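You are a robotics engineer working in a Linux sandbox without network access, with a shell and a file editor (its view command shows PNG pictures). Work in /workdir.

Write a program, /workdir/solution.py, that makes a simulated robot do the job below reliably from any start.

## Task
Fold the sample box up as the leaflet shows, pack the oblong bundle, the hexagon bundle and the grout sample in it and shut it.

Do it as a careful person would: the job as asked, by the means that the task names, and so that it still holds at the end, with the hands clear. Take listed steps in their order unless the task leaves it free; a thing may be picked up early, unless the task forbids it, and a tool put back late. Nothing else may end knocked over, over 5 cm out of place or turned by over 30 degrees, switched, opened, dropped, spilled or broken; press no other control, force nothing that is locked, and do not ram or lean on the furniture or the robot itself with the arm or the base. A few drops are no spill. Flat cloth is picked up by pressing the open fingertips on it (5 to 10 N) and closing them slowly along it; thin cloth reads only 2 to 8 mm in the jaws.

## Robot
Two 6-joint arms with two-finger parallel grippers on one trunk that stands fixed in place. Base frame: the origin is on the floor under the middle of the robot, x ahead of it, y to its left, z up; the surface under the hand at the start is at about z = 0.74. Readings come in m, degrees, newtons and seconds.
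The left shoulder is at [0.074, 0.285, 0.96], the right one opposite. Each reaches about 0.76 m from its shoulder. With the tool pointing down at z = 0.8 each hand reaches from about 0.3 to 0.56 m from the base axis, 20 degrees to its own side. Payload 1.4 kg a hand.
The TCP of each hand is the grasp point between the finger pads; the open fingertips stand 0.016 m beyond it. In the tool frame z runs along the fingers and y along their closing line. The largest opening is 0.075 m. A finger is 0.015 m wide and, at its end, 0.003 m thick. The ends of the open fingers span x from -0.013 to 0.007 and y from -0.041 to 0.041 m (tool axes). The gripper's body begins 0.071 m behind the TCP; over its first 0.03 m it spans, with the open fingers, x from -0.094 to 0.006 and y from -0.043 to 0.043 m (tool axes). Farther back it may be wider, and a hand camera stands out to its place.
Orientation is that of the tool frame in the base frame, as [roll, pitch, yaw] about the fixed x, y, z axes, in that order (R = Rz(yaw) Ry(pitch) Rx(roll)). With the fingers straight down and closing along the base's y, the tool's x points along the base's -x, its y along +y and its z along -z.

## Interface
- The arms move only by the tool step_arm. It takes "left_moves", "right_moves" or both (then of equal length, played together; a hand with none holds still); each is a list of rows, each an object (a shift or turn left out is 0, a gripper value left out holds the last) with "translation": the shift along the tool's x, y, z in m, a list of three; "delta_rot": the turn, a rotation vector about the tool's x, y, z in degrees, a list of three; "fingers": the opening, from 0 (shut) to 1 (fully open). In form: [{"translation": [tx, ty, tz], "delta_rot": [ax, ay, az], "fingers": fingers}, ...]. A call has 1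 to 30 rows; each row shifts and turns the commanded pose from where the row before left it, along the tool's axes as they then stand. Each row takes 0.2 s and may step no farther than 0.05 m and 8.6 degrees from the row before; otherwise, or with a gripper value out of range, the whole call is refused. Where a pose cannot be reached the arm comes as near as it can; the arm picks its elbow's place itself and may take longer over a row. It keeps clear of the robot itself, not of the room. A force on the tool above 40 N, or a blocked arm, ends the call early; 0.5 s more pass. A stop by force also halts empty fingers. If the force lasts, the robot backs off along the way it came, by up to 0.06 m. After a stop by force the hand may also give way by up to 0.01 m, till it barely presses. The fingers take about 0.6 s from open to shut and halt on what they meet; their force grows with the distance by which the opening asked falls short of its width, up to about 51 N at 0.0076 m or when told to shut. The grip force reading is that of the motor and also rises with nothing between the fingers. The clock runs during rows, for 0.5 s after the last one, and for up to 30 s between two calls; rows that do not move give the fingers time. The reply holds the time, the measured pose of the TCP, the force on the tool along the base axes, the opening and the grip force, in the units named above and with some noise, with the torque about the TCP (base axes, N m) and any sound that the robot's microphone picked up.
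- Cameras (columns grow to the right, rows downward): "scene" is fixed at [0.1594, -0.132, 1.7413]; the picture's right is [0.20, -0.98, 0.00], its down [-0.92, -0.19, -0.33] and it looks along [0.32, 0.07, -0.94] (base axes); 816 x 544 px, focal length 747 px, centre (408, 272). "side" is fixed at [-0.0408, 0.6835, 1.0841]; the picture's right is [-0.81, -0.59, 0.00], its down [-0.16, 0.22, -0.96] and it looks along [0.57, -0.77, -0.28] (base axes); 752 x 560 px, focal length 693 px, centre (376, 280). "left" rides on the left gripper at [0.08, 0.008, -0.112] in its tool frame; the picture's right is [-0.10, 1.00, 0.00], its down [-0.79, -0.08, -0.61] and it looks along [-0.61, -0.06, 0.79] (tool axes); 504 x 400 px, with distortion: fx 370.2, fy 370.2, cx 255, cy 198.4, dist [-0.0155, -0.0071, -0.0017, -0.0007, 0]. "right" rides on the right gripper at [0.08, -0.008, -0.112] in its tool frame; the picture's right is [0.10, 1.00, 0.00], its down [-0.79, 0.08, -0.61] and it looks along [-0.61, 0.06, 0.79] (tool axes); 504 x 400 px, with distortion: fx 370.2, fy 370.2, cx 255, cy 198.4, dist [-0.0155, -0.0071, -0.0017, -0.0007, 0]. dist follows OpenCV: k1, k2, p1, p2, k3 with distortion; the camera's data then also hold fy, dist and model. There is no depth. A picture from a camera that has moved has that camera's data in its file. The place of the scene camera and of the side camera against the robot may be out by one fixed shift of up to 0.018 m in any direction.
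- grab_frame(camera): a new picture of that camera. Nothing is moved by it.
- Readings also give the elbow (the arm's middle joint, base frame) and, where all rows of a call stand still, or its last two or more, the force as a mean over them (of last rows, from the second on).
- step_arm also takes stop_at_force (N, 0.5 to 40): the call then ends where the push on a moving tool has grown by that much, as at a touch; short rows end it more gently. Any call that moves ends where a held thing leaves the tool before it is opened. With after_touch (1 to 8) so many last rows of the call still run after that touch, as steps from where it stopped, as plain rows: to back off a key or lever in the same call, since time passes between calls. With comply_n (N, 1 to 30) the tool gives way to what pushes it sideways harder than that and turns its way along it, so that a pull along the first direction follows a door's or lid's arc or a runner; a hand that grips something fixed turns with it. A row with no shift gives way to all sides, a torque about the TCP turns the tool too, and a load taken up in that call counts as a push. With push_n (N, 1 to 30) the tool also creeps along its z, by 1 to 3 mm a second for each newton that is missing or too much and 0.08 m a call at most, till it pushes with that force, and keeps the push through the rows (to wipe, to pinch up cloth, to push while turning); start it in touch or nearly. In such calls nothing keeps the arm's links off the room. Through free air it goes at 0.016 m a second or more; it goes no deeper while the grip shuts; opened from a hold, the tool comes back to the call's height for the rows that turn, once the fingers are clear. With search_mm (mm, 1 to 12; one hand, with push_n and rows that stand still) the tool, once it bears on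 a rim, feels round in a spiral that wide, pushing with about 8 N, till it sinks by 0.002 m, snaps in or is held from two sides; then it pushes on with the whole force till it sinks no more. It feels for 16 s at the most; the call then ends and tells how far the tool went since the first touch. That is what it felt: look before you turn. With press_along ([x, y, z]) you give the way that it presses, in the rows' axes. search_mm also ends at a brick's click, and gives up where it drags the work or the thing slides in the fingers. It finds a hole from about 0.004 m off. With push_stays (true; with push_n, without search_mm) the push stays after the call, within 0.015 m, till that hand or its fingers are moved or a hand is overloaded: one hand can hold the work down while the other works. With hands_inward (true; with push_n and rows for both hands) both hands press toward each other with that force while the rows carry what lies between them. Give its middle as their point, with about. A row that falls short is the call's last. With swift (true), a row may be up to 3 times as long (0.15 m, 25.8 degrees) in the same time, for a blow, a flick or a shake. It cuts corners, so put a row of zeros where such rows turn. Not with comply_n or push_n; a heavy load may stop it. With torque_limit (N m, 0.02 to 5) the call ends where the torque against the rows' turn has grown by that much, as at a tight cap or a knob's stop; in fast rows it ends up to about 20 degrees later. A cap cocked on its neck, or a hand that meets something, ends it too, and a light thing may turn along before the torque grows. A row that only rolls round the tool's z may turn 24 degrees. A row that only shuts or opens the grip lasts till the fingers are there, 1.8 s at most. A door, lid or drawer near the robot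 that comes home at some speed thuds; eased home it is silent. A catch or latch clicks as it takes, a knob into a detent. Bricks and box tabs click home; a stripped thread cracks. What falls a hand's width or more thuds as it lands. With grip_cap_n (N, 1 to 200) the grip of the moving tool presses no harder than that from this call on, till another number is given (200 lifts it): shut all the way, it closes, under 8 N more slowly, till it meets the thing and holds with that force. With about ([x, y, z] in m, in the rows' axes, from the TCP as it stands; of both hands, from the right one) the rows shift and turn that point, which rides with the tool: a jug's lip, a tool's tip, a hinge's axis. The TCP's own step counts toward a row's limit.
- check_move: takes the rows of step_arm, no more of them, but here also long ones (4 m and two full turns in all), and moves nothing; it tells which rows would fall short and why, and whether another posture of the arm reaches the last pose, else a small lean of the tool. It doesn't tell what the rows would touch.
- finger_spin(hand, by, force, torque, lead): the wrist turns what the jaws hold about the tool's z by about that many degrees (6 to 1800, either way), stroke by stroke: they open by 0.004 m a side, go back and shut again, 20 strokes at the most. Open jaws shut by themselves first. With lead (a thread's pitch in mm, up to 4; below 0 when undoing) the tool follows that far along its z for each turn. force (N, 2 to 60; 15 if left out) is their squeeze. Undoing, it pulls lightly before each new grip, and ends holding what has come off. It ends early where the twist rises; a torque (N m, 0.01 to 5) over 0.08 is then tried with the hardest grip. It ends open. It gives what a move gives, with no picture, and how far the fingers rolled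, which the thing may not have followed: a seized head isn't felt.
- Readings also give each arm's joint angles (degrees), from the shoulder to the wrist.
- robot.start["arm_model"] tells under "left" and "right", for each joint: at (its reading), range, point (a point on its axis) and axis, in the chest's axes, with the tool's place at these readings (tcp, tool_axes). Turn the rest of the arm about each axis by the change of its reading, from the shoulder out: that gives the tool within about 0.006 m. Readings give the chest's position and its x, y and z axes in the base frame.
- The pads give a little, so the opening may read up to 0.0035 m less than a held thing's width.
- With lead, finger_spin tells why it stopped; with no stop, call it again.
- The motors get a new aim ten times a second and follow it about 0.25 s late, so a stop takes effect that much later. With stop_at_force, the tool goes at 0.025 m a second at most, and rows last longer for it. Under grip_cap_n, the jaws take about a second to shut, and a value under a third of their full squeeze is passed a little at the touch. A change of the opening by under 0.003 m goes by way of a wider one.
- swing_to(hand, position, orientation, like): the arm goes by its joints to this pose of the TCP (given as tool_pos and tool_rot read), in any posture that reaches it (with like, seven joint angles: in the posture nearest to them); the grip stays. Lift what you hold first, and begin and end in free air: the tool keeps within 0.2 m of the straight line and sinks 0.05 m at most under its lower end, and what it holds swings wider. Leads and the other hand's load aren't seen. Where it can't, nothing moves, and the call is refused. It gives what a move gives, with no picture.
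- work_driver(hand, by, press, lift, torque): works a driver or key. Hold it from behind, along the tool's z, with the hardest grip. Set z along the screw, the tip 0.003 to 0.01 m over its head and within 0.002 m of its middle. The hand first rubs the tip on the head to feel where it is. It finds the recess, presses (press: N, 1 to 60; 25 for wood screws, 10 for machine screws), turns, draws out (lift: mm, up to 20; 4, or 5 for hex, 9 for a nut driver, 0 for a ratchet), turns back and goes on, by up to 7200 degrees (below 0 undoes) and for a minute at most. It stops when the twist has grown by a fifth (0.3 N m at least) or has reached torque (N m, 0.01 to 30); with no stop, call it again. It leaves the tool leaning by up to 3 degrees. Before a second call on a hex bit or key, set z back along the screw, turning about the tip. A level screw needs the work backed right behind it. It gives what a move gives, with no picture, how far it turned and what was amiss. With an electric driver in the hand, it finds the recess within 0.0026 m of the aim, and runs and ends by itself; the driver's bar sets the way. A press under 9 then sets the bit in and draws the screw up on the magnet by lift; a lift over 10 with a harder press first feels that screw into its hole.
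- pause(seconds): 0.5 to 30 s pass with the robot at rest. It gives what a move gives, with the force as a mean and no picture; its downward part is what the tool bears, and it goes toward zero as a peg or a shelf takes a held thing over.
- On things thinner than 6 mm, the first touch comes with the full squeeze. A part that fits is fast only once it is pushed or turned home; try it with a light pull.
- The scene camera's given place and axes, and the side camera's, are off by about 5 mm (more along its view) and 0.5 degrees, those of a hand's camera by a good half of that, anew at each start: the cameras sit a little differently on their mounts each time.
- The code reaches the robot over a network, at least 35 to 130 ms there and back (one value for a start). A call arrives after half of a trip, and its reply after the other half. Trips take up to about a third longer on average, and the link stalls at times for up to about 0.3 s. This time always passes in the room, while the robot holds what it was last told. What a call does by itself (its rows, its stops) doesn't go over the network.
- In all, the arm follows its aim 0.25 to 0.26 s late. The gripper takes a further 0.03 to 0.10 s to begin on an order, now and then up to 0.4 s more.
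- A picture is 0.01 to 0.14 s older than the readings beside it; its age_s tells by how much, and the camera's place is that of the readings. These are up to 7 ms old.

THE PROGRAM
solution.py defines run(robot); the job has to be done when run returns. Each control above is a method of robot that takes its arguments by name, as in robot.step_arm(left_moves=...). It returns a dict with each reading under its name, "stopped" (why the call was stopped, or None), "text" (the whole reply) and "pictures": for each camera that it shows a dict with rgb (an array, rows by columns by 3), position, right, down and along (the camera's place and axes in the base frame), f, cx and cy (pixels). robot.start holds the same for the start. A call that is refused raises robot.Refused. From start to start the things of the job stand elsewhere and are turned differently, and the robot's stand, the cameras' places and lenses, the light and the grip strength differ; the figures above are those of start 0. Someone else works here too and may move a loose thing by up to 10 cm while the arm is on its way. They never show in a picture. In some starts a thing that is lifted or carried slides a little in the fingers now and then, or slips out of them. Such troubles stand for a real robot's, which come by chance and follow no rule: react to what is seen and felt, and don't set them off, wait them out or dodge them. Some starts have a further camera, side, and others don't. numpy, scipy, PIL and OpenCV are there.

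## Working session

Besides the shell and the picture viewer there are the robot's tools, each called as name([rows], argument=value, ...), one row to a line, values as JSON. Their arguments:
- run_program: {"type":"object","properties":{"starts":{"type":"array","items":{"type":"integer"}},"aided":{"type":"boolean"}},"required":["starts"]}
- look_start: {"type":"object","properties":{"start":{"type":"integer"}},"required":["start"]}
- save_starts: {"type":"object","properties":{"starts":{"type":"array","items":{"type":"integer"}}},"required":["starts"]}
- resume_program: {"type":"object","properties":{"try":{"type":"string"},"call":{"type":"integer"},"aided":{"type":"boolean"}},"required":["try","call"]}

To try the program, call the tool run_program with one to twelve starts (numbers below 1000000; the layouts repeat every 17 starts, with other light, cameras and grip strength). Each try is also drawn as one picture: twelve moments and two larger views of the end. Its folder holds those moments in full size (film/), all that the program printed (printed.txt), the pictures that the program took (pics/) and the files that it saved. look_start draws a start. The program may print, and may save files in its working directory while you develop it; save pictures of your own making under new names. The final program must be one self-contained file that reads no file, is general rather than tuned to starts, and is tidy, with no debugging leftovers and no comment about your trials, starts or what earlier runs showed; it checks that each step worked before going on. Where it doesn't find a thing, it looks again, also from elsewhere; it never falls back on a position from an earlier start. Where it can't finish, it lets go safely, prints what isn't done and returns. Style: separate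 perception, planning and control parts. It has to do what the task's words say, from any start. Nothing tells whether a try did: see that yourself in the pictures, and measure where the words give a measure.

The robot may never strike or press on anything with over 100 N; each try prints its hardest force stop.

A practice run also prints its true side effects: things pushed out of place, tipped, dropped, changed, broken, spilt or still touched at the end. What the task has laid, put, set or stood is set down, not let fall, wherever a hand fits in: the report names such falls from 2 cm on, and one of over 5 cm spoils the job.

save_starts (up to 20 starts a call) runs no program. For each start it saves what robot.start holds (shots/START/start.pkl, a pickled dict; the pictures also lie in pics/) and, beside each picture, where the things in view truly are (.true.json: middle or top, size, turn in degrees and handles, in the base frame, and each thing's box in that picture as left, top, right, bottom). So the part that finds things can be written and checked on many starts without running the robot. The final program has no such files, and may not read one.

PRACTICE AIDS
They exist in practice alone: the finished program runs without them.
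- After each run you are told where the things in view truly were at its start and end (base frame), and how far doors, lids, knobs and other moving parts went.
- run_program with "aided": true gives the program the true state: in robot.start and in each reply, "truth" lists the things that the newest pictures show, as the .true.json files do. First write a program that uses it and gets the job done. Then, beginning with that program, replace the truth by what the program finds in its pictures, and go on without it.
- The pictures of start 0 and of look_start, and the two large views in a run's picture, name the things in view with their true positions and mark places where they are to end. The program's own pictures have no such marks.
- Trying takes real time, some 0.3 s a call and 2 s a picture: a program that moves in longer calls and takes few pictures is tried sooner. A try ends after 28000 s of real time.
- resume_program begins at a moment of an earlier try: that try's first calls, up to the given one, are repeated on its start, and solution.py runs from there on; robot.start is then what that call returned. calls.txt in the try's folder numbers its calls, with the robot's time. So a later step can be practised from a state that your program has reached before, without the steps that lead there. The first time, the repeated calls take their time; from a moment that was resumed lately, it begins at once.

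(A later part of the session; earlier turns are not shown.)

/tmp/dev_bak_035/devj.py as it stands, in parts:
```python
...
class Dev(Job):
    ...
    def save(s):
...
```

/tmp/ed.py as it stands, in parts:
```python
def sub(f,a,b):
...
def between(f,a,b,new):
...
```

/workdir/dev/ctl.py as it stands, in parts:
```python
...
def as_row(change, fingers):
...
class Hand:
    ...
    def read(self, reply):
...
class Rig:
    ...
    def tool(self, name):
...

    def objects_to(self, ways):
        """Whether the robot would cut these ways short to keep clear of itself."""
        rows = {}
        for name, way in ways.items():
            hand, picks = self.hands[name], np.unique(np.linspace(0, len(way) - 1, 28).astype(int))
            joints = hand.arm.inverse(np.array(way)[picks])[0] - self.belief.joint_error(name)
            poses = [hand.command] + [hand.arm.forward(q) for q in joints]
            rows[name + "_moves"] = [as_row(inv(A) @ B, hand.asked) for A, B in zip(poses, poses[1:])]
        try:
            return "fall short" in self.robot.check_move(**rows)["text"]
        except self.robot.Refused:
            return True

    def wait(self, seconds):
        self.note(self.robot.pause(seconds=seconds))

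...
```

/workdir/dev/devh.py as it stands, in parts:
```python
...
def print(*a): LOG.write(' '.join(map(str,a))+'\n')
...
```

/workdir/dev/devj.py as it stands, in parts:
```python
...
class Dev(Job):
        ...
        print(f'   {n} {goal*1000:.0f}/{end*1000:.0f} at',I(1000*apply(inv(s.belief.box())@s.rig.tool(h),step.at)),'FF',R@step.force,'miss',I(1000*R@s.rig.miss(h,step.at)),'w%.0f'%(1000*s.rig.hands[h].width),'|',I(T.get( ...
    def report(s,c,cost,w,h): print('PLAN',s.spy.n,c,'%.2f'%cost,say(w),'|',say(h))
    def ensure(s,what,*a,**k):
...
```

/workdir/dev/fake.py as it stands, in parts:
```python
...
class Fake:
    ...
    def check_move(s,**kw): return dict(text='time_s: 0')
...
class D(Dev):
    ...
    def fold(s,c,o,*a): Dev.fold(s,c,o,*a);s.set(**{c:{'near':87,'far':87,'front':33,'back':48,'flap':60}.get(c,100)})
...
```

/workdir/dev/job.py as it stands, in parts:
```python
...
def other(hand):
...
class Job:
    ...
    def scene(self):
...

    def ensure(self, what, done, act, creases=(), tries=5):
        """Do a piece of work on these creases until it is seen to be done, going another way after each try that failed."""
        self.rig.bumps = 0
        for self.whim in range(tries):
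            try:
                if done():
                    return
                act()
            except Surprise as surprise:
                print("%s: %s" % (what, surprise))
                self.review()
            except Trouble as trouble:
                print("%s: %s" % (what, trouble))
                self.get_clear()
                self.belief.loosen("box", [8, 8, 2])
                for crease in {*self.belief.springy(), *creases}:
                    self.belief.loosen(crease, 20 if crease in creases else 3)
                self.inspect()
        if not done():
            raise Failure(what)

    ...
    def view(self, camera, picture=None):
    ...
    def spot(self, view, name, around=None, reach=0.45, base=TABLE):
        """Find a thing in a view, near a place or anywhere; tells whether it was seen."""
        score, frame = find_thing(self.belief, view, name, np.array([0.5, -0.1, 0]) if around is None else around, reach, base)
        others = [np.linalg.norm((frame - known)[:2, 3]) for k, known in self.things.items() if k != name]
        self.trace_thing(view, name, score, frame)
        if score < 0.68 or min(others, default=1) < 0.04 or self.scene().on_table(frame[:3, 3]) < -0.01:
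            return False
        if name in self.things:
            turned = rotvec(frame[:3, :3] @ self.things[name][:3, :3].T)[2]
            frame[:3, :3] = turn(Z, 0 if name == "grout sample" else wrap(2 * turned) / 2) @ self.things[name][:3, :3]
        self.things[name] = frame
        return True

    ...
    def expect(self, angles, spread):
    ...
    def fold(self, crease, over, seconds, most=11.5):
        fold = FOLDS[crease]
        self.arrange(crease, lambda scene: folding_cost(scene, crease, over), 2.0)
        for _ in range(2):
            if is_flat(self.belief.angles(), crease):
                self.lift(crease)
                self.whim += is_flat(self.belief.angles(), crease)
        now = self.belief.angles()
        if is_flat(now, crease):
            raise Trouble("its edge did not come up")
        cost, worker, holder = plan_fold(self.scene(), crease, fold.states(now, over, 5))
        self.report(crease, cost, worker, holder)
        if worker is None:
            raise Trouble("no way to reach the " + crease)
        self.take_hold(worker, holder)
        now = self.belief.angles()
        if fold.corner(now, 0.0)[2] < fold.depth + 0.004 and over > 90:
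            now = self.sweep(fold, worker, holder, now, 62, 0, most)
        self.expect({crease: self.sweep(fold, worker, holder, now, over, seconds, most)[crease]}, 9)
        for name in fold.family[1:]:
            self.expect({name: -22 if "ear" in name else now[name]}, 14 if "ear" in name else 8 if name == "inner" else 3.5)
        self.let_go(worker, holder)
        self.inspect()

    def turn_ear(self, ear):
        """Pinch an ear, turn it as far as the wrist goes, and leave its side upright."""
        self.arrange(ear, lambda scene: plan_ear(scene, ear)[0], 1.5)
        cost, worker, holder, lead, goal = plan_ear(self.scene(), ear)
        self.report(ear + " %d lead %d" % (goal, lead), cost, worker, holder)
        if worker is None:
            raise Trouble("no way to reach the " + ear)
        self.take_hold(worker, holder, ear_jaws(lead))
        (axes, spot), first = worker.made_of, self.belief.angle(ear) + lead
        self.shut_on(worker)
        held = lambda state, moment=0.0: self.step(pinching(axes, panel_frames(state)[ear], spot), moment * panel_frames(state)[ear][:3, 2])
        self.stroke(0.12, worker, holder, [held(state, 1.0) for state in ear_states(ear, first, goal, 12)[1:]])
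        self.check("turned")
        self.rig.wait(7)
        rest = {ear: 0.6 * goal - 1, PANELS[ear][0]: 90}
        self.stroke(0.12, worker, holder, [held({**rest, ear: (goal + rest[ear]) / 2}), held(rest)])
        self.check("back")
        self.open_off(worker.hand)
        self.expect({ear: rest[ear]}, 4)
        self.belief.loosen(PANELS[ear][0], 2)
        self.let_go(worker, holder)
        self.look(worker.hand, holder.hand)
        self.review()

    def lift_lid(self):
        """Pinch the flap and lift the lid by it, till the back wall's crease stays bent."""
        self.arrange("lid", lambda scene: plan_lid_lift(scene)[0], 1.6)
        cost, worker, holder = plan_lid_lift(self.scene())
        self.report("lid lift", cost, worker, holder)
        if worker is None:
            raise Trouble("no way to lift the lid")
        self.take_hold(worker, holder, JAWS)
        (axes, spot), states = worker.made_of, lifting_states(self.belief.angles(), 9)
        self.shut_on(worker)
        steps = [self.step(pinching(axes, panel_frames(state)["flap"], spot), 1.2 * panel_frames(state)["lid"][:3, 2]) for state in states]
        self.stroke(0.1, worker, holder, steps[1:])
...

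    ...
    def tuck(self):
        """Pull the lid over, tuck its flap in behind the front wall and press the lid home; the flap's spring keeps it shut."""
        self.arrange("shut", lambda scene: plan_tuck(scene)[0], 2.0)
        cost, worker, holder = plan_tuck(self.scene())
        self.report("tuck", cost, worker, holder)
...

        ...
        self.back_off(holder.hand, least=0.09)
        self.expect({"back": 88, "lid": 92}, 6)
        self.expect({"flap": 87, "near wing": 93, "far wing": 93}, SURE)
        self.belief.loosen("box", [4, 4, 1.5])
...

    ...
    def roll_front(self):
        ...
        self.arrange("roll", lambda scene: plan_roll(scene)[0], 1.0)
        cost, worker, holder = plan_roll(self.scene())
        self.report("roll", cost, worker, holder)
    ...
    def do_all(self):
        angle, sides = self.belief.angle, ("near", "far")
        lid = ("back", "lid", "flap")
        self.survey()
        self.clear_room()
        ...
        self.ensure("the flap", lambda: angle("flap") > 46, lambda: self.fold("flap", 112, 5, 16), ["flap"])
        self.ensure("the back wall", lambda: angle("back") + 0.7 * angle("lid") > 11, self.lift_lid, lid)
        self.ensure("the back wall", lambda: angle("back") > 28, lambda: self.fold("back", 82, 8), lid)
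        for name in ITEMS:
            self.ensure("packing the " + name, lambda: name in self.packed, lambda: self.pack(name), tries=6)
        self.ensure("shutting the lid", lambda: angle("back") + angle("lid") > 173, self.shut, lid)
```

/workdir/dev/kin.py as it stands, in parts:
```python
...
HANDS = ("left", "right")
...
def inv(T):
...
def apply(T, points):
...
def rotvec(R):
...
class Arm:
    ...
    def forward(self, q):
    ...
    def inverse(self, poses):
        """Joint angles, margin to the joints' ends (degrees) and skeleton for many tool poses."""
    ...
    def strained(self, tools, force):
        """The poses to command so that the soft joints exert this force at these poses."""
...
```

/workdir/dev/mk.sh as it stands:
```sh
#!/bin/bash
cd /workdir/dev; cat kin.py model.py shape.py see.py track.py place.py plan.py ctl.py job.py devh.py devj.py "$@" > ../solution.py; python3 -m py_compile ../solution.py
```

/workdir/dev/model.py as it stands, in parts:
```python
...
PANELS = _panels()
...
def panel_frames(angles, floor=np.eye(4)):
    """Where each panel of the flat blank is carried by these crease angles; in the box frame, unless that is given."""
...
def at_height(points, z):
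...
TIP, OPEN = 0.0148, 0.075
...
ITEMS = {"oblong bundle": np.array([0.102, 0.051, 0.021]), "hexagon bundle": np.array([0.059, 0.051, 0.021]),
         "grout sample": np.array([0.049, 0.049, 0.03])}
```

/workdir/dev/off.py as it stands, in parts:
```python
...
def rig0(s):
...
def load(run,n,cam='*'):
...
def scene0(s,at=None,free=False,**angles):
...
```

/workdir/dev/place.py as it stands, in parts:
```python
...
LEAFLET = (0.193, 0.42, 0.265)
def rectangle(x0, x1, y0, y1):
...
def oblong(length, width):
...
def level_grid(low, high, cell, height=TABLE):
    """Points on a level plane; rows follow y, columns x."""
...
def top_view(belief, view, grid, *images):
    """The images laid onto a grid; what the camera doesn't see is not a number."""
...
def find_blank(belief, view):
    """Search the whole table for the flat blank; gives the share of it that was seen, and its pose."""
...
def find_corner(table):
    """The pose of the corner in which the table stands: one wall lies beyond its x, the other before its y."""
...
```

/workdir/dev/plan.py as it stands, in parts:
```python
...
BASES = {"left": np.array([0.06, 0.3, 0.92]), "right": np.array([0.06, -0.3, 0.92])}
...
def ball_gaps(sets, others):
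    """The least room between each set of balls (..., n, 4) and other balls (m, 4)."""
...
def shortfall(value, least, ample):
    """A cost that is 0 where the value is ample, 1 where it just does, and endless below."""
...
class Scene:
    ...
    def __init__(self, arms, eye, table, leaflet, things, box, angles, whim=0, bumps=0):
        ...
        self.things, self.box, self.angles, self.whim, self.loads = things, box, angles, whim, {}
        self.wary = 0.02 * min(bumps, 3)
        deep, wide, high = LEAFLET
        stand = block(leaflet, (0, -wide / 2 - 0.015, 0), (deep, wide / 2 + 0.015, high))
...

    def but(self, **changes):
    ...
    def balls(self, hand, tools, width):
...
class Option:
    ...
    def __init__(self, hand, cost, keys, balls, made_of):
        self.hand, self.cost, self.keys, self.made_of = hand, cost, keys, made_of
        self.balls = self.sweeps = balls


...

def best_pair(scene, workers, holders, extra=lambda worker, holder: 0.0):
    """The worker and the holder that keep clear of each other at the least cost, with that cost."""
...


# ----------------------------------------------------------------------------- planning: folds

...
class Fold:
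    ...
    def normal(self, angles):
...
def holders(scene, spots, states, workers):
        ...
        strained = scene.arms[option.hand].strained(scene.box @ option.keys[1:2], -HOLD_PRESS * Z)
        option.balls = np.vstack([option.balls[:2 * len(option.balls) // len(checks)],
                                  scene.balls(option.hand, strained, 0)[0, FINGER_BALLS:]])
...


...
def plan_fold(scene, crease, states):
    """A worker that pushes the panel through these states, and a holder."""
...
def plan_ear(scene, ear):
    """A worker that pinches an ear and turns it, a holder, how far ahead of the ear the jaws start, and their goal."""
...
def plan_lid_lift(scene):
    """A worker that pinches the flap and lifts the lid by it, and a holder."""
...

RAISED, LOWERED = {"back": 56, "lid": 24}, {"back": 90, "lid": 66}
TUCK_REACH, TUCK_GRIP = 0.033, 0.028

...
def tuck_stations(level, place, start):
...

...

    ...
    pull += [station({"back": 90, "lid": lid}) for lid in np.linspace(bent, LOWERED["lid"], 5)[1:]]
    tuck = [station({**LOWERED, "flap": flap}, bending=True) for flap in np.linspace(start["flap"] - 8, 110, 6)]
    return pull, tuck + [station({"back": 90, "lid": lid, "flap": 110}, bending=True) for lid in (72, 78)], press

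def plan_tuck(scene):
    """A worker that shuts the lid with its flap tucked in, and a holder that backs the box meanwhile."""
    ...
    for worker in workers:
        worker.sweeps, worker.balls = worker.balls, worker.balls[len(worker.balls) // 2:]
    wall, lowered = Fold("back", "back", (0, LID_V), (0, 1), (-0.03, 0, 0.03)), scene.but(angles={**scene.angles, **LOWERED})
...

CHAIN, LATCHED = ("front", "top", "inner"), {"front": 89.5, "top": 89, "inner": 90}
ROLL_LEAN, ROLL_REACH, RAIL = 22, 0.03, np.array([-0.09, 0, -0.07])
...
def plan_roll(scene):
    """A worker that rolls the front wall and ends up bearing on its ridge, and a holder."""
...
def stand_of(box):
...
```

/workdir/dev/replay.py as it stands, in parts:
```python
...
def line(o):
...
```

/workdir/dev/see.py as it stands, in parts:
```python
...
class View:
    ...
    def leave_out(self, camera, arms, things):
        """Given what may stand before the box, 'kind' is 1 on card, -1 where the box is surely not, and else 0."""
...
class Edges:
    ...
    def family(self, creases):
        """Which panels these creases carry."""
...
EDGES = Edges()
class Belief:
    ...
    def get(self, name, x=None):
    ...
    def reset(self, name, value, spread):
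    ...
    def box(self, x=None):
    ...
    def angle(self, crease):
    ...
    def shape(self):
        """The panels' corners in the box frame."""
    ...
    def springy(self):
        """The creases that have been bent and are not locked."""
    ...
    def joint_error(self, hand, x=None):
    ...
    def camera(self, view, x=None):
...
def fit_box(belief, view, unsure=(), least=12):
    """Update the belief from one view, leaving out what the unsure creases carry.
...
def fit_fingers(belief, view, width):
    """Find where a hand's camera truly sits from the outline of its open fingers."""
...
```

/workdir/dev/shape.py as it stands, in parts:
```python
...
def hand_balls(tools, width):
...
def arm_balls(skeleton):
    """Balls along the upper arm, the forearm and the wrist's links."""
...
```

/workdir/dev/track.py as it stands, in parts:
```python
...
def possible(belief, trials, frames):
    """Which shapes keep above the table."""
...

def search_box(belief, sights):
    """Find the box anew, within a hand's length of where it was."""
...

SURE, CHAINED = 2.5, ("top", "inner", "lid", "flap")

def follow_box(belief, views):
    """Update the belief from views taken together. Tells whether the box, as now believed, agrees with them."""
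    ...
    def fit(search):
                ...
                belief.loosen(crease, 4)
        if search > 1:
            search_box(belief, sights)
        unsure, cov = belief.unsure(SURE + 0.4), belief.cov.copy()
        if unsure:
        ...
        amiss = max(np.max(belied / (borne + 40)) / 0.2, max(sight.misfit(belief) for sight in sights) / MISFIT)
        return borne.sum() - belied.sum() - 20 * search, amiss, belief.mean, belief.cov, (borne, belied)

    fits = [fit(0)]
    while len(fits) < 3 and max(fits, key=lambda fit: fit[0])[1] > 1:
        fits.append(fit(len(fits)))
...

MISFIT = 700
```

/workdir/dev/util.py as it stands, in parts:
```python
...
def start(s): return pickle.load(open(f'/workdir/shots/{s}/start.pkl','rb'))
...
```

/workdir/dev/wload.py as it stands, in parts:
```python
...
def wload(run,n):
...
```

View /tmp/m2.png

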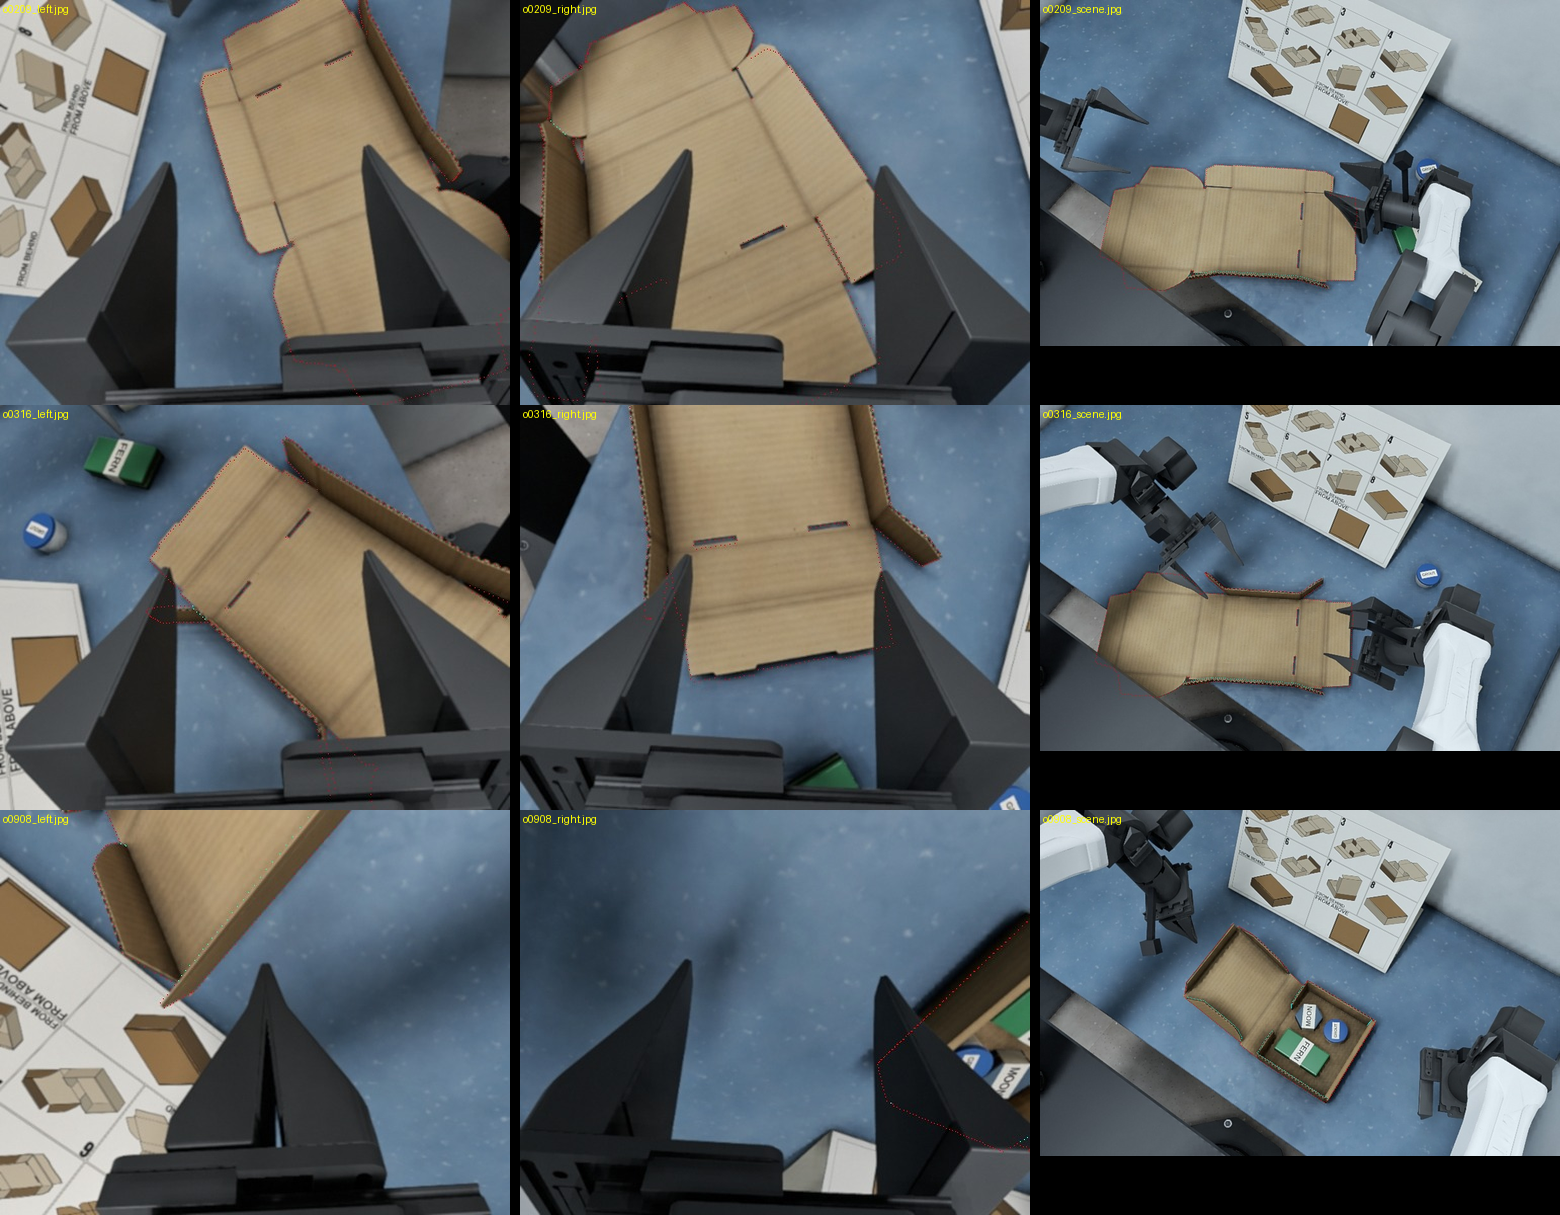

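```bash
cd /workdir/dev; cat /tmp/ed.py; python3 - <<'E'
exec(open('/tmp/ed.py').read())
# global search
between('track','def search_box(','SURE, CHAINED','''def search_anew(belief, sights, names, spreads):
    """Find the box's place, or a run of its creases, anew, far from where they were."""
    cameras, random = [belief.camera(sight.view) for sight in sights], np.random.default_rng(0)
    best, index = belief.mean[None], np.r_[tuple(belief.part[name] for name in names)]
    moving = ~EDGES.family(()) if "box" in names else EDGES.family(names)
    for count, share in ((300, 1), (150, 0.35), (100, 0.12), (60, 0.05), (60, 0.025)):
        trials = best[np.arange(count) % len(best)]
        trials[len(best):, index] += share * random.normal(size=(count - len(best), len(index))) * spreads
        frames = belief.frames(trials)
        scores = sum(sight.scores(camera, frames, moving, False) for sight, camera in zip(sights, cameras))
        best = trials[np.argsort(1e3 * ~possible(belief, trials, frames) - scores)[:4]]
    for name in names:
        belief.reset(name, belief.get(name, best[0]), [6, 6, 2] if name == "box" else 5)


''')
sub('track','''        if search > 1:
            search_box(belief, sights)
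''','''        if search == 2:
            for chain in (CHAIN, LID_CHAIN):
                if chain[0] in belief.springy():
                    search_anew(belief, sights, chain, 28)
        if search == 3:
            search_anew(belief, sights, ["box"], [55, 55, 16])
''')
sub('track','- 20 * search, amiss','- 20 * min(search, 2), amiss')
sub('track','len(fits) < 3 and','len(fits) < 4 and')
sub('track','SURE, CHAINED = 2.5, ("top", "inner", "lid", "flap")','''CHAIN, LID_CHAIN = ("front", "top", "inner"), ("back", "lid", "flap")
SURE, MISFIT, CHAINED = 2.5, 700, CHAIN[1:] + LID_CHAIN[1:]''')
sub('track','''

MISFIT = 700
''','')
sub('plan','CHAIN, LATCHED = ("front", "top", "inner"), {"front": 89.5, "top": 89, "inner": 90}','LATCHED = {"front": 89.5, "top": 89, "inner": 90}')
E
cat > /tmp/g.py <<'E'
exec(open('/workdir/dev/wload.py').read())
import time
def TRACE(*a): global L;L=a
def go(run,n,**over):
    B,V,W=wload(run,n);B.mean,B.cov=[x.copy() for x in W['before']];T=W['truth']
    for k,(v,s) in over.items(): B.reset(k.replace('_',' '),v,s)
    t=time.time();a=follow_box(B,V)
    print(run,n,'amiss %.1f'%L[0],L[2],' '.join('%s=%.0f/%.0f'%(k,B.angle(k),T.get(k,{}).get('now',np.nan)) for k in ('back','lid','flap')),'%.1fs'%(time.time()-t))
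for sp in (5,2.5):
  for r,n in ((3,958),(3,991),(0,939),(8,915),(11,1018),(1,1056),(7,987),(7,992)):
    go(f'041_start{r}',n,back=(88,sp),lid=(94,sp),flap=(86,2.5),near_wing=(102,1),far_wing=(98,1))
for n in (1024,1029,1034,1061,1126): go('041_start7',n)
E
python3 /tmp/g.py
```

```text
def sub(f,a,b):
    f='/workdir/dev/'+f+'.py';s=open(f).read();assert s.count(a)==1,(f,a,s.count(a));open(f,'w').write(s.replace(a,b))
def between(f,a,b,new):
    f='/workdir/dev/'+f+'.py';s=open(f).read();assert s.count(a)==1,(f,a,s.count(a));i=s.index(a);j=s.index(b,i+1);open(f,'w').write(s[:i]+new+s[j:])
041_start3 958 amiss 0.0 1 back=85/88 lid=87/94 flap=86/86 1.6s
041_start3 991 amiss 0.0 1 back=85/88 lid=87/94 flap=86/86 1.6s
041_start0 939 amiss 0.1 1 back=87/nan lid=91/94 flap=86/86 1.3s
041_start8 915 amiss 0.0 1 back=86/nan lid=87/93 flap=86/87 1.3s
041_start11 1018 amiss 0.0 1 back=87/nan lid=89/95 flap=86/85 1.2s
041_start1 1056 amiss 0.0 1 back=85/nan lid=87/94 flap=86/86 1.7s
041_start7 987 amiss 0.1 3 back=50/nan lid=56/55 flap=27/29 9.9s
041_start7 992 amiss 0.3 3 back=49/51 lid=57/55 flap=25/29 10.9s
041_start3 958 amiss 0.1 1 back=86/88 lid=92/94 flap=87/86 0.3s
041_start3 991 amiss 0.1 1 back=86/88 lid=92/94 flap=86/86 0.3s
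041_start0 939 amiss 0.1 1 back=87/nan lid=93/94 flap=86/86 0.3s
041_start8 915 amiss 0.1 1 back=87/nan lid=92/93 flap=86/87 0.3s
041_start11 1018 amiss 0.0 1 back=87/nan lid=92/95 flap=86/85 0.3s
041_start1 1056 amiss 0.1 1 back=86/nan lid=94/94 flap=86/86 0.5s
041_start7 987 amiss 0.1 3 back=50/nan lid=56/55 flap=27/29 6.3s
041_start7 992 amiss 0.3 3 back=49/51 lid=57/55 flap=25/29 7.5s
041_start7 1024 amiss 0.7 1 back=76/53 lid=37/57 flap=16/29 2.8s
041_start7 1029 amiss 1.5 4 back=68/53 lid=38/57 flap=62/29 12.3s
041_start7 1034 amiss 0.2 3 back=56/53 lid=54/57 flap=32/29 9.0s
041_start7 1061 amiss 1.1 4 back=59/52 lid=49/56 flap=45/29 14.2s
041_start7 1126 amiss 1.7 4 back=53/52 lid=55/56 flap=26/30 10.7s
```

```bash
cd /workdir/dev; python3 - <<'E'
exec(open('/tmp/ed.py').read())
# veto
between('plan','def best_pair(','# ----------------------------------------------------------------------------- planning: folds','''def best_pair(scene, workers, holders, extra):
    """The worker and the holder that keep clear of each other at the least cost and that the robot allows, with that cost."""
    for refusals in range(7):
        best, care = (np.inf, None, None), refusals + 50 * scene.wary
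        for worker in workers:
            others = [(h, worker.cost + h.cost + extra(worker, h)) for h in holders if h.hand != worker.hand]
            for first in range(0, len(others), 20):
                batch = [(holder, cost) for holder, cost in others[first:first + 20] if cost < best[0]]
                if batch:
                    room = ball_gaps(np.array([holder.balls[::2] for holder, _ in batch]), worker.balls[::2])
                    for (holder, cost), penalty in zip(batch, (2 + care) * shortfall(room, 0.022, 0.07 + 0.01 * care)):
                        best = min(best, (cost + penalty, worker, holder), key=lambda pair: pair[0])
        if best[1] is None or scene.allows(*best[1:]):
            return best
        for option in best[1:]:
            option.cost += 0.5
    return np.inf, None, None


''')
sub('plan','''        self.hand, self.cost, self.keys, self.made_of = hand, cost, keys, made_of
        self.balls = self.sweeps = balls''','''        self.hand, self.cost, self.keys, self.made_of = hand, cost, keys, made_of
        self.commands, self.balls, self.sweeps = keys, balls, balls''')
sub('plan','''        option.balls = np.vstack([option.balls[:2 *''','''        option.commands = np.array([option.keys[0], option.keys[1], inv(scene.box) @ strained[0]])
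        option.balls = np.vstack([option.balls[:2 *''')
sub('plan','''        worker.sweeps, worker.balls = worker.balls, worker.balls[len(worker.balls) // 2:]''','''        worker.commands, worker.balls = worker.keys[3:], worker.balls[len(worker.balls) // 2:]''')
sub('plan','''        self.wary = 0.02 * min(bumps, 3)
''','''        self.wary, self.allows = 0.02 * min(bumps, 3), lambda worker, holder: True
''')
between('ctl','    def objects_to(','    def wait(','''    def objects_to(self, ways, lead=0):
        """Whether the robot would cut these ways short to keep clear of itself; with lead, so many rows get it there first."""
        rows = {}
        for name, way in ways.items():
            hand, picks = self.hands[name], np.unique(np.linspace(0, len(way) - 1, 28 - lead).astype(int))
            joints = hand.arm.inverse(np.array(way)[picks])[0] - self.belief.joint_error(name)
            poses = [hand.command] + [hand.arm.forward(q) for q in (*np.linspace(hand.aimed, joints[0], lead + 1)[1:], *joints)]
            rows[name + "_moves"] = [as_row(inv(A) @ B, hand.asked) for A, B in zip(poses, poses[1:])]
        try:
            short = re.findall(r"fall short: row ([\\d, ]+)", self.robot.check_move(**rows)["text"])
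        except self.robot.Refused:
            return not lead
        return any(int(row) > lead for row in re.findall(r"\\d+", " ".join(short)))

''')
sub('job','''    def ensure(self,''','''    def asking(self):
        """The scene for a plan that is to be carried out: the robot is asked whether its arms may come so near each other."""

        def allows(worker, holder):
            ways = {worker.hand: [*worker.commands[:1]] * (len(holder.commands) - 1) + [*worker.commands],
                    holder.hand: [*holder.commands] + [*holder.commands[-1:]] * (len(worker.commands) - 1)}
            return not self.rig.objects_to({hand: self.belief.box() @ np.array(way) for hand, way in ways.items()}, 10)

        return self.scene().but(allows=allows)

    def ensure(self,''')
sub('job','plan_fold(self.scene(), crease, fold.states','plan_fold(self.asking(), crease, fold.states')
sub('job','goal = plan_ear(self.scene(), ear)','goal = plan_ear(self.asking(), ear)')
sub('job','holder = plan_lid_lift(self.scene())','holder = plan_lid_lift(self.asking())')
sub('job','holder = plan_tuck(self.scene())','holder = plan_tuck(self.asking())')
sub('job','holder = plan_roll(self.scene())','holder = plan_roll(self.asking())')
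# spot
sub('job','''        if score < 0.68 or min(others''','''        expected = around is not None and np.linalg.norm(frame[:2, 3] - around[:2]) < 0.015
        if score < (0.3 if expected else 0.68) or min(others''')
# tuck
sub('plan','{"back": 90, "lid": 66}','{"back": 90, "lid": 58}')
sub('plan','TUCK_REACH, TUCK_GRIP = 0.033, 0.028','TUCK_REACH, TUCK_GRIP, TUCKED = 0.033, 0.028, 116')
sub('plan','start["flap"] - 8, 110, 6)]','start["flap"] - 8, TUCKED, 6)]')
sub('plan','"flap": 110}, bending=True) for lid in (72, 78)]','"flap": TUCKED}, bending=True) for lid in (65, 72, 78)]')
sub('job','''        self.expect({"back": 88, "lid": 92}, 6)
        self.expect({"flap": 87, "near wing": 93, "far wing": 93}, SURE)''','''        self.expect({"back": 88, "lid": 94}, 4)
        self.expect({"flap": 86}, SURE)''')
sub('job','angle("back") + angle("lid") > 173, self.shut, lid)','angle("back") + angle("lid") > 168, self.shut, LID_CHAIN)')
sub('job','self.lift_lid, lid)','self.lift_lid, LID_CHAIN)')
sub('job','self.fold("back", 82, 8), lid)','self.fold("back", 82, 8), LID_CHAIN)')
sub('job','''        lid = ("back", "lid", "flap")
''','')
sub('devj','''    def report(s,''','''    def tuck(s):
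        s.watch=('flap','lid','back') if s.spy.start.get('truth') else ()
        try: Job.tuck(s)
        finally: s.watch=()
    def report(s,''')
E
head -12 kin.py; grep -h "fall short" /workdir/runs/0[34]*/log.txt | grep -o "fall short: [^(]*" | sed 's/[0-9]\+/N/g; s/\(N, \)\+/N, /' | sort | uniq -c; cat sim.py
```

```text
import copy

import numpy as np
import cv2
from scipy.spatial.transform import Rotation as Rot

X, Y, Z = np.eye(3)
NONE = np.zeros(3)
HANDS = ("left", "right")
STIFFNESS = np.radians([80.0, 80.0, 80.0, 10.0, 10.0, 10.0])


     47 fall short: row N 
    413 fall short: row N, N 
# offline walk through all steps: python3 dev/sim.py layouts...
exec(open('/workdir/dev/off.py').read())
import time
def fold_cost(c,over):
    def f(sc):
        l=plan_lift(sc,c)[0] if sc.angles[c]<5 else 0
        return l+plan_fold(sc,c,FOLDS[c].states({**sc.angles,c:max(14,sc.angles[c])},over,5))[0] if np.isfinite(l) else l
    return f
def walk(s):
    sc=scene0(s);out=[];t0=time.time()
    def park(n):
        c,pick,put=plan_parking(sc,n)
        if pick: sc.things[n]=sc.box@put.made_of
        out.append('park %s %.1f %s'%(n[0],c,pick and (pick.hand[0],round(tilt_of(pick.keys[1])),*(sc.things[n][:2,3]*100).round().astype(int).tolist())))
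    for n in sorted(ITEMS,key=lambda n:np.linalg.norm(sc.things[n][:2,3]-WORK_MIDDLE)):
        if np.linalg.norm(sc.things[n][:2,3]-WORK_MIDDLE)<.36: park(n)
    def do(w,f,good,**after):
        st=plan_stand(sc,w,f,good);tag=''
        if st is not None:
            g=standing(st)[0];tag='@%d,%d,%d%s'%(st[0]*100+.5,round(st[1]*100),st[2],'' if plan_slide(sc,g)[1] else '!2legs');sc.box=g
            for n in sc.things:
                if n in packed: sc.things[n]=g@packed[n]
        out.append('%s %.1f%s'%(''.join(x[0] for x in w.split()) if ' ' in w else w,f(sc),tag));sc.angles.update({k.replace('_',' '):v for k,v in after.items()})
    packed={}
    for c in sorted(('near','far'),key=lambda c:fold_cost(c,162)(sc)): do(c,fold_cost(c,162),2,**{c:87})
    for e in ('near front ear','far front ear','near back ear','far back ear'): do(e,lambda sc:plan_ear(sc,e)[0],1.5,**{e:85})
    do('front',fold_cost('front',72),2,front=33,top=7,inner=12)
    do('roll',lambda sc:plan_roll(sc)[0],1,front=90,top=81,inner=98)
    for c in ('far wing','near wing'): do(c,fold_cost(c,162),2,**{c:98})
    do("flap",fold_cost("flap",112),2,flap=60)
    do('lid',lambda sc:plan_lid_lift(sc)[0],1.6,back=16,lid=2)
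    do('back',fold_cost('back',92),2,back=48,lid=5)
    for n in ITEMS:
        c,pick,put=plan_packing(sc,n)
        if c>2.5: park(n);c,pick,put=plan_packing(sc,n)
        out.append('pack %s %.1f'%(n[0],c))
        if pick: sc.things[n]=sc.box@put.made_of;packed[n]=put.made_of
    do("shut",shutting_cost,1.8,**RAISED);do("shut",lambda sc:plan_tuck(sc)[0],2.0)
    print(s,'%ds'%(time.time()-t0),'; '.join(out),flush=True)
if __name__=='__main__':
    for s in sys.argv[1:]: walk(int(s))
```

```bash
cd /workdir/dev; sed -i '1s/import copy/import copy\nimport re/' kin.py; ./mk.sh; (python3 fake.py 9 > /tmp/dry/out.txt 2>&1; tail -3 /tmp/dry/out.txt | cut -c1-200; tail -1 /tmp/dry/log.txt) & OMP_NUM_THREADS=1 python3 sim.py 2 4 5 10 16 2>&1 | cut -c1-700; wait
```

```text
DONE shutting the lid 648 t=994 cpu=139
2 89s park g 0.3 ('r', 0, 51, -37); park o 0.4 ('r', 0, 36, -37); park h 2.5 ('r', 42, 60, -37); near 1.9; far 1.8@37,2,30; nfe 0.7; ffe 1.2@37,-1,10; nbe 1.3; fbe 1.3; front 3.0@39,2,-10; roll 0.7; fw 1.8@43,-1,40; nw 1.9@43,-7,0; flap 0.7; lid 0.8; back 1.7@41,-1,20; pack o 0.1; pack h 0.4; pack g 0.1; shut 1.4; shut 1.2
4 83s park h 0.3 ('r', 0, 51, -37); park o 0.7 ('r', 0, 33, -37); park g 1.9 ('r', 42, 60, -31); far 3.7; near 1.6@37,2,20; nfe 0.6; ffe 1.5; nbe 1.6; fbe 1.6; front 2.5@31,5,20; roll 0.8@35,-1,10; fw 2.2@39,-4,30; nw 3.3@43,-13,10; flap 0.4; lid 1.6; back 2.6@41,-13,10; pack o 0.1; pack h 0.3; pack g 0.2; shut 1.1; shut 0.8
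5 65s park h 2.7 ('r', 21, 60, -25); park g 3.1 ('r', 21, 57, -16); park o inf None; near 0.7; far 1.7; nfe 1.2; ffe 4.7@35,17,40; nbe 1.2@43,5,30; fbe 1.3@39,5,20; front 3.6; roll inf; fw 1.9@43,-1,40; nw 3.0@47,-4,30; flap 1.2; lid 0.8@45,-1,10; back 2.2; park o inf None; pack o inf; pack h 0.4; pack g 0.3; shut 1.5@41,2,30; shut 1.3
10 57s park g 0.5 ('r', 0, 51, -34); park h 0.8 ('r', 0, 36, -34); park o 2.0 ('r', 28, 60, -25); far 5.3; near 0.9@41,2,20; nfe 0.6; ffe 1.2@37,-1,10; nbe 1.3; fbe 1.3; front 3.0@39,2,20; roll 0.8@37,-1,10; fw 1.8@43,-1,40; nw 1.9@43,-7,0; flap 0.7; lid 0.8; back 1.7@41,-1,20; pack o 0.2; pack h 0.7; pack g 0.2; shut 1.4; shut 1.3
16 72s park g 2.9 ('r', 14, 57, -22); park o inf None; park h 5.1 ('r', 42, 48, -19); near 0.9; far inf; nfe 1.2; ffe inf; nbe inf; fbe 1.7@33,11,30; front 3.7; roll 1.0@33,2,20; fw 3.1@41,2,50; nw inf; flap 2.0@35,2,10; lid 1.7; back 1.8@41,5,20; pack o 0.2; park h 3.6 ('r', 0, 48, -19); pack h inf; pack g 0.4; shut 1.1@39,-4,30; shut 0.8
```

```bash
cd /workdir/dev; cat util.py | head -24; cat > plot.py <<'E'
# plot(scenes) -> /tmp/p.png top view
def plot(scs,f='/tmp/p.png',k=620):
    ims=[]
    for sc in scs:
        im=np.full((int(1.05*k),int(1.3*k),3),255,np.uint8);P=lambda p:np.int32(np.column_stack([(.7-np.atleast_2d(p)[:,1])*k,(1.0-np.atleast_2d(p)[:,0])*k]))
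        cv2.fillPoly(im,[P(sc.table)],(230,200,170))
        for x in np.arange(0,1.01,.1): cv2.line(im,*map(tuple,P(np.array([[x,-.6],[x,.7]])).tolist()),(200,200,200))
        for y in np.arange(-.6,.71,.1): cv2.line(im,*map(tuple,P(np.array([[0,y],[1,y]])).tolist()),(200,200,200) if abs(y)>.01 else (100,100,100))
        for n,F in panel_frames(sc.angles,sc.box).items(): cv2.polylines(im,[P(apply(F,at_height(PANELS[n][3],0)))],True,(0,90,160))
        cv2.polylines(im,[P(apply(sc.leaflet,at_height(rectangle(0,LEAFLET[0],-LEAFLET[1]/2,LEAFLET[1]/2),0)))],True,(0,0,0),2)
        cv2.polylines(im,[P(apply(find_corner(sc.table),at_height(np.array([[-1.5,0],[0,0],[0,1.5]]),0)))],False,(0,0,255),2)
        for n,F in sc.things.items(): cv2.polylines(im,[P(apply(F,at_height(oblong(*ITEMS[n][:2]),0)))],True,(0,130,0),2);cv2.putText(im,n[0],tuple(P(F[:3,3])[0].tolist()),0,.5,(0,0,0))
        for b in BASES.values():
            for r in (.48,.66): cv2.circle(im,tuple(P(b)[0].tolist()),int(r*k),(160,0,160))
        ims.append(im)
    cv2.imwrite(f,np.hstack(ims))
E
python3 - <<'E'
exec(open('/workdir/dev/off.py').read());exec(open('/workdir/dev/plot.py').read())
plot([scene0(5),scene0(16)])
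for s in (5,16): print({n:(F[:2,3]*1000,rotvec(F[:3,:3])[2]) for n,F in scene0(s).things.items()},stand_of(find_corner(scene0(s).table))*[1000,1000,1])
E
```

```text
import json,pickle,numpy as np,cv2
from PIL import Image
def start(s): return pickle.load(open(f'/workdir/shots/{s}/start.pkl','rb'))
def truth(s):
    T={}
    for c in ['scene','left','right','side']:
        try:
            for t in json.load(open(f'/workdir/shots/{s}/pics/000_{c}.true.json'))['things']: T[t['name']]=t
        except Exception as e: pass
    return T
def proj(p,P):
    P=np.asarray(P,float)-np.array(p['position'])
    x=P@np.array(p['right']);y=P@np.array(p['down']);z=P@np.array(p['along'])
    x=x/z;y=y/z
    if 'dist' in p:
        k1,k2,p1,p2,k3=p['dist'];r=x*x+y*y;g=1+k1*r+k2*r*r+k3*r**3
        x,y=x*g+2*p1*x*y+p2*(r+2*x*x),y*g+p1*(r+2*y*y)+2*p2*x*y
    return np.stack([p['f']*x+p['cx'],p.get('fy',p['f'])*y+p['cy']],-1)
def ortho(p,c,yaw,ext,res=0.0005,z=0.743):
    u=np.arange(ext[0],ext[1],res);v=np.arange(ext[3],ext[2],-res)
    U,V=np.meshgrid(u,v);a=np.radians(yaw)
    P=np.stack([c[0]+U*np.cos(a)-V*np.sin(a),c[1]+U*np.sin(a)+V*np.cos(a),np.full(U.shape,z)],-1)
    q=proj(p,P).astype(np.float32)
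    return cv2.remap(p['rgb'],q[...,0],q[...,1],cv2.INTER_CUBIC)
{'oblong bundle': (array([662.,  43.]), np.float64(-24.000000000000004)), 'hexagon bundle': (array([569., -95.]), np.float64(142.00000000000003)), 'grout sample': (array([ 526., -173.]), np.float64(129.00000000000003))} [1107.5   42.5   45. ]
{'oblong bundle': (array([527., -93.]), np.float64(-17.0)), 'hexagon bundle': (array([624., -27.]), np.float64(105.00000000000001)), 'grout sample': (array([289., -89.]), np.float64(103.0))} [1074.2   35.    53. ]
```

View /tmp/p.png

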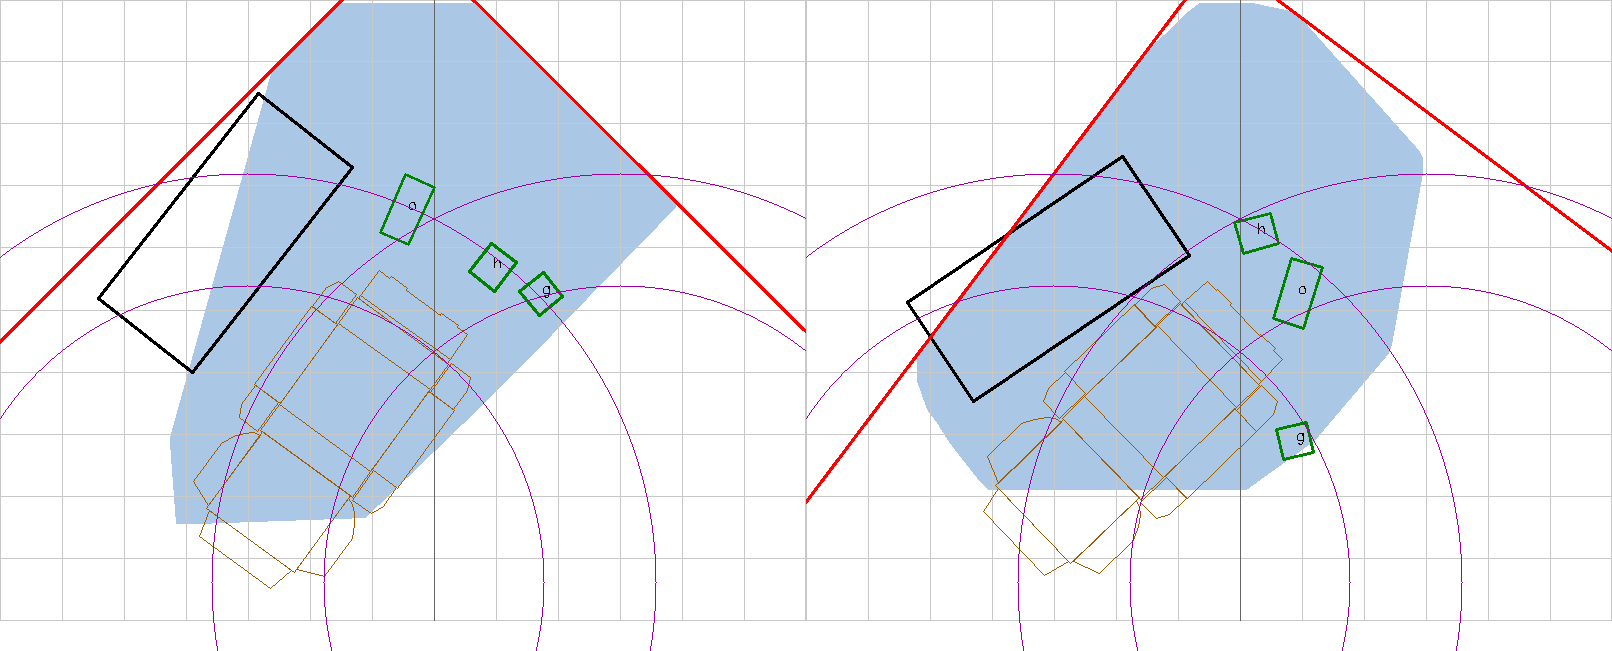

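```bash
cd /workdir; ls shots | tr '\n' ' '; python3 - <<'E'
from PIL import Image
import os
M=Image.new('RGB',(1632,544+400))
for i,s in enumerate((5,16)):
    M.paste(Image.open(f'shots/{s}/pics/000_scene.png'),(816*i,0))
    for j,c in enumerate(('left','right')): M.paste(Image.open(f'shots/{s}/pics/000_{c}.png').resize((408,324)),(816*i+408*j,544))
M.save('/tmp/m.png')
E
```

```text
0 1 10 11 12 13 14 15 16 2 3 4 5 6 7 8 9 
```

View /tmp/m.png

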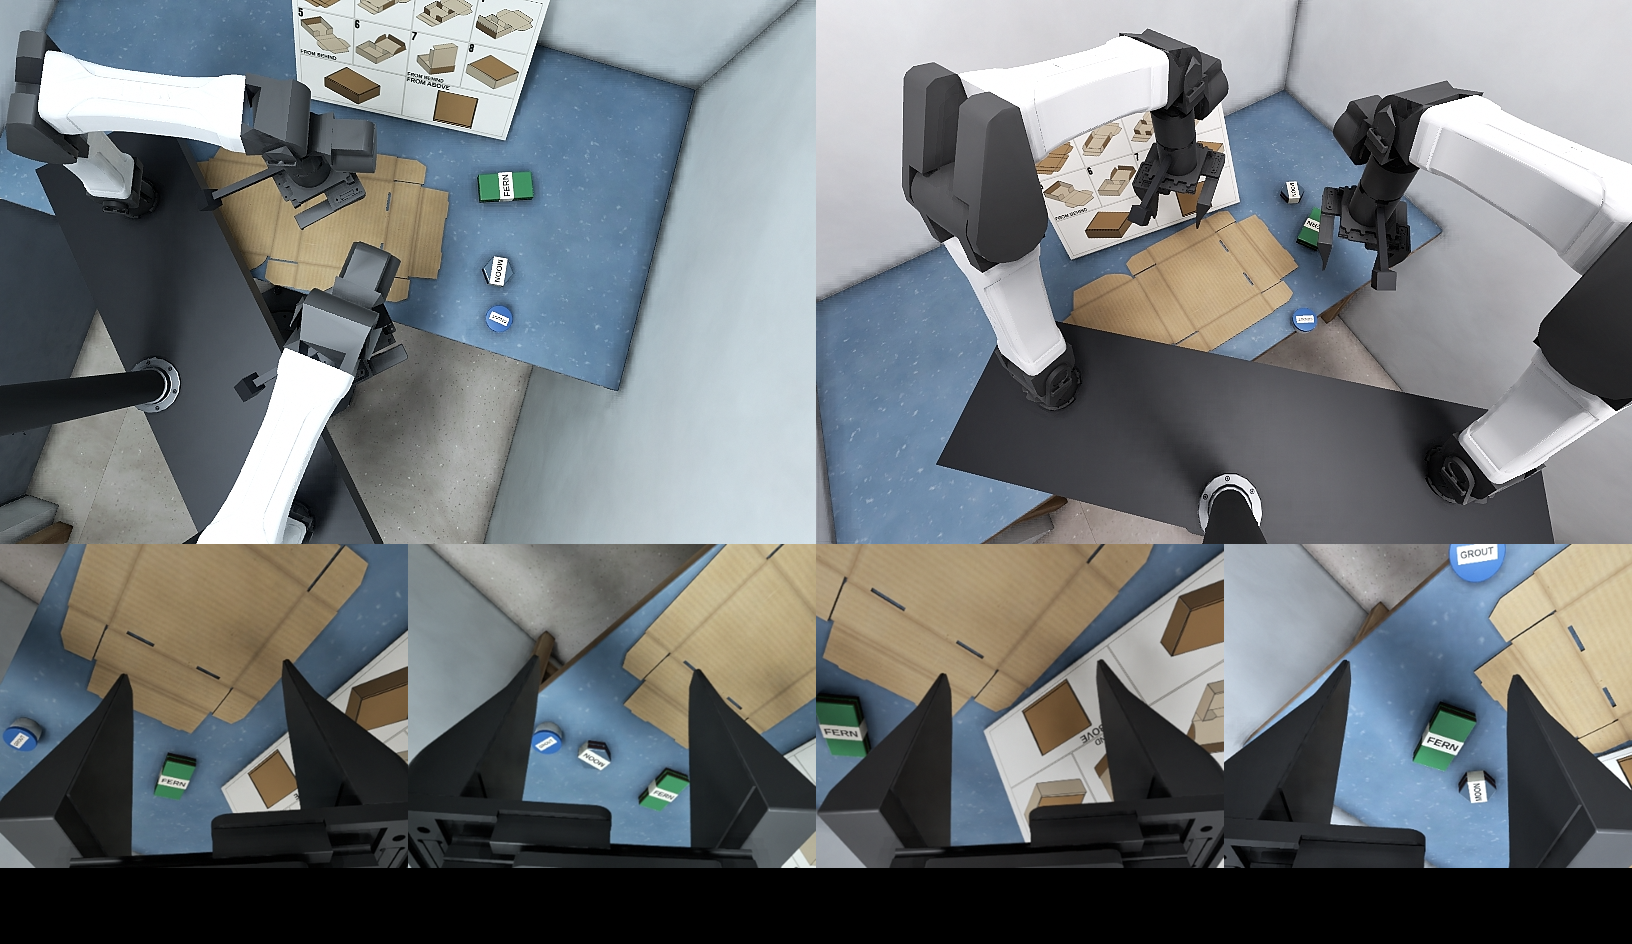

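```bash
cd /workdir/dev; cat > /tmp/g.py <<'E'
exec(open('/workdir/dev/off.py').read())
def survey(s):
    rig=rig0(s);B=rig.belief;P=rig.robot.start['pictures'];views=[rig.view(c,P[c]) for c in ('scene',*HANDS)]
    for v in views: v.leave_out(B.camera(v),np.vstack([b[0] for n,H in rig.hands.items() for T in [rig.tool(n)[None]] for b in (hand_balls(T,H.width),arm_balls(H.arm.inverse(T)[2]))]),np.zeros((0,4)))
    for v in views[1:]: fit_fingers(B,v,OPEN)
    share,box=find_blank(B,views[0]);B.reset('box',stand_of(box)*[1000,1000,1],[15,15,2])
    for v in views: fit_box(B,v)
    return B.mean,B.cov
pickle.dump([survey(s) for s in range(17)],open('/tmp/surv.pkl','wb'))
E
python3 /tmp/g.py; cat > /tmp/h.py <<'E'
exec(open('/workdir/dev/off.py').read())
SV=pickle.load(open('/tmp/surv.pkl','rb'))
def sv(s):
    rig=rig0(s);B=rig.belief;B.mean,B.cov=SV[s];P=rig.robot.start['pictures'];return B,[rig.view(c,P[c]) for c in ('scene',*HANDS)]
E
cat > /tmp/g.py <<'E'
exec(open('/tmp/h.py').read())
G=level_grid((-0.2,-0.7),(1.2,1.0),0.005);ims=[]
for s in range(17):
    B,V=sv(s);im=np.zeros((*G.shape[:2],3),np.uint8)
    for v in V[::-1]:
        tint,light=top_view(B,v,G,v.tint,v.light);b=(tint<-.27)&(light>4.0)
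        if v.name=='scene': im[(light>4.0)&(tint>-.16)]+=np.uint8([0,0,120]);im[b,0]=255
        else: im[b,1]=150
    ims.append(cv2.putText(np.ascontiguousarray(im.transpose(1,0,2)[::-1,::-1]),str(s),(5,20),0,.7,(255,255,255)))
ims.append(ims[0]*0)
cv2.imwrite('/tmp/p.png',np.vstack([np.hstack(ims[i:i+6]) for i in (0,6,12)]))
E
python3 /tmp/g.py
```

```text
(no output)
```

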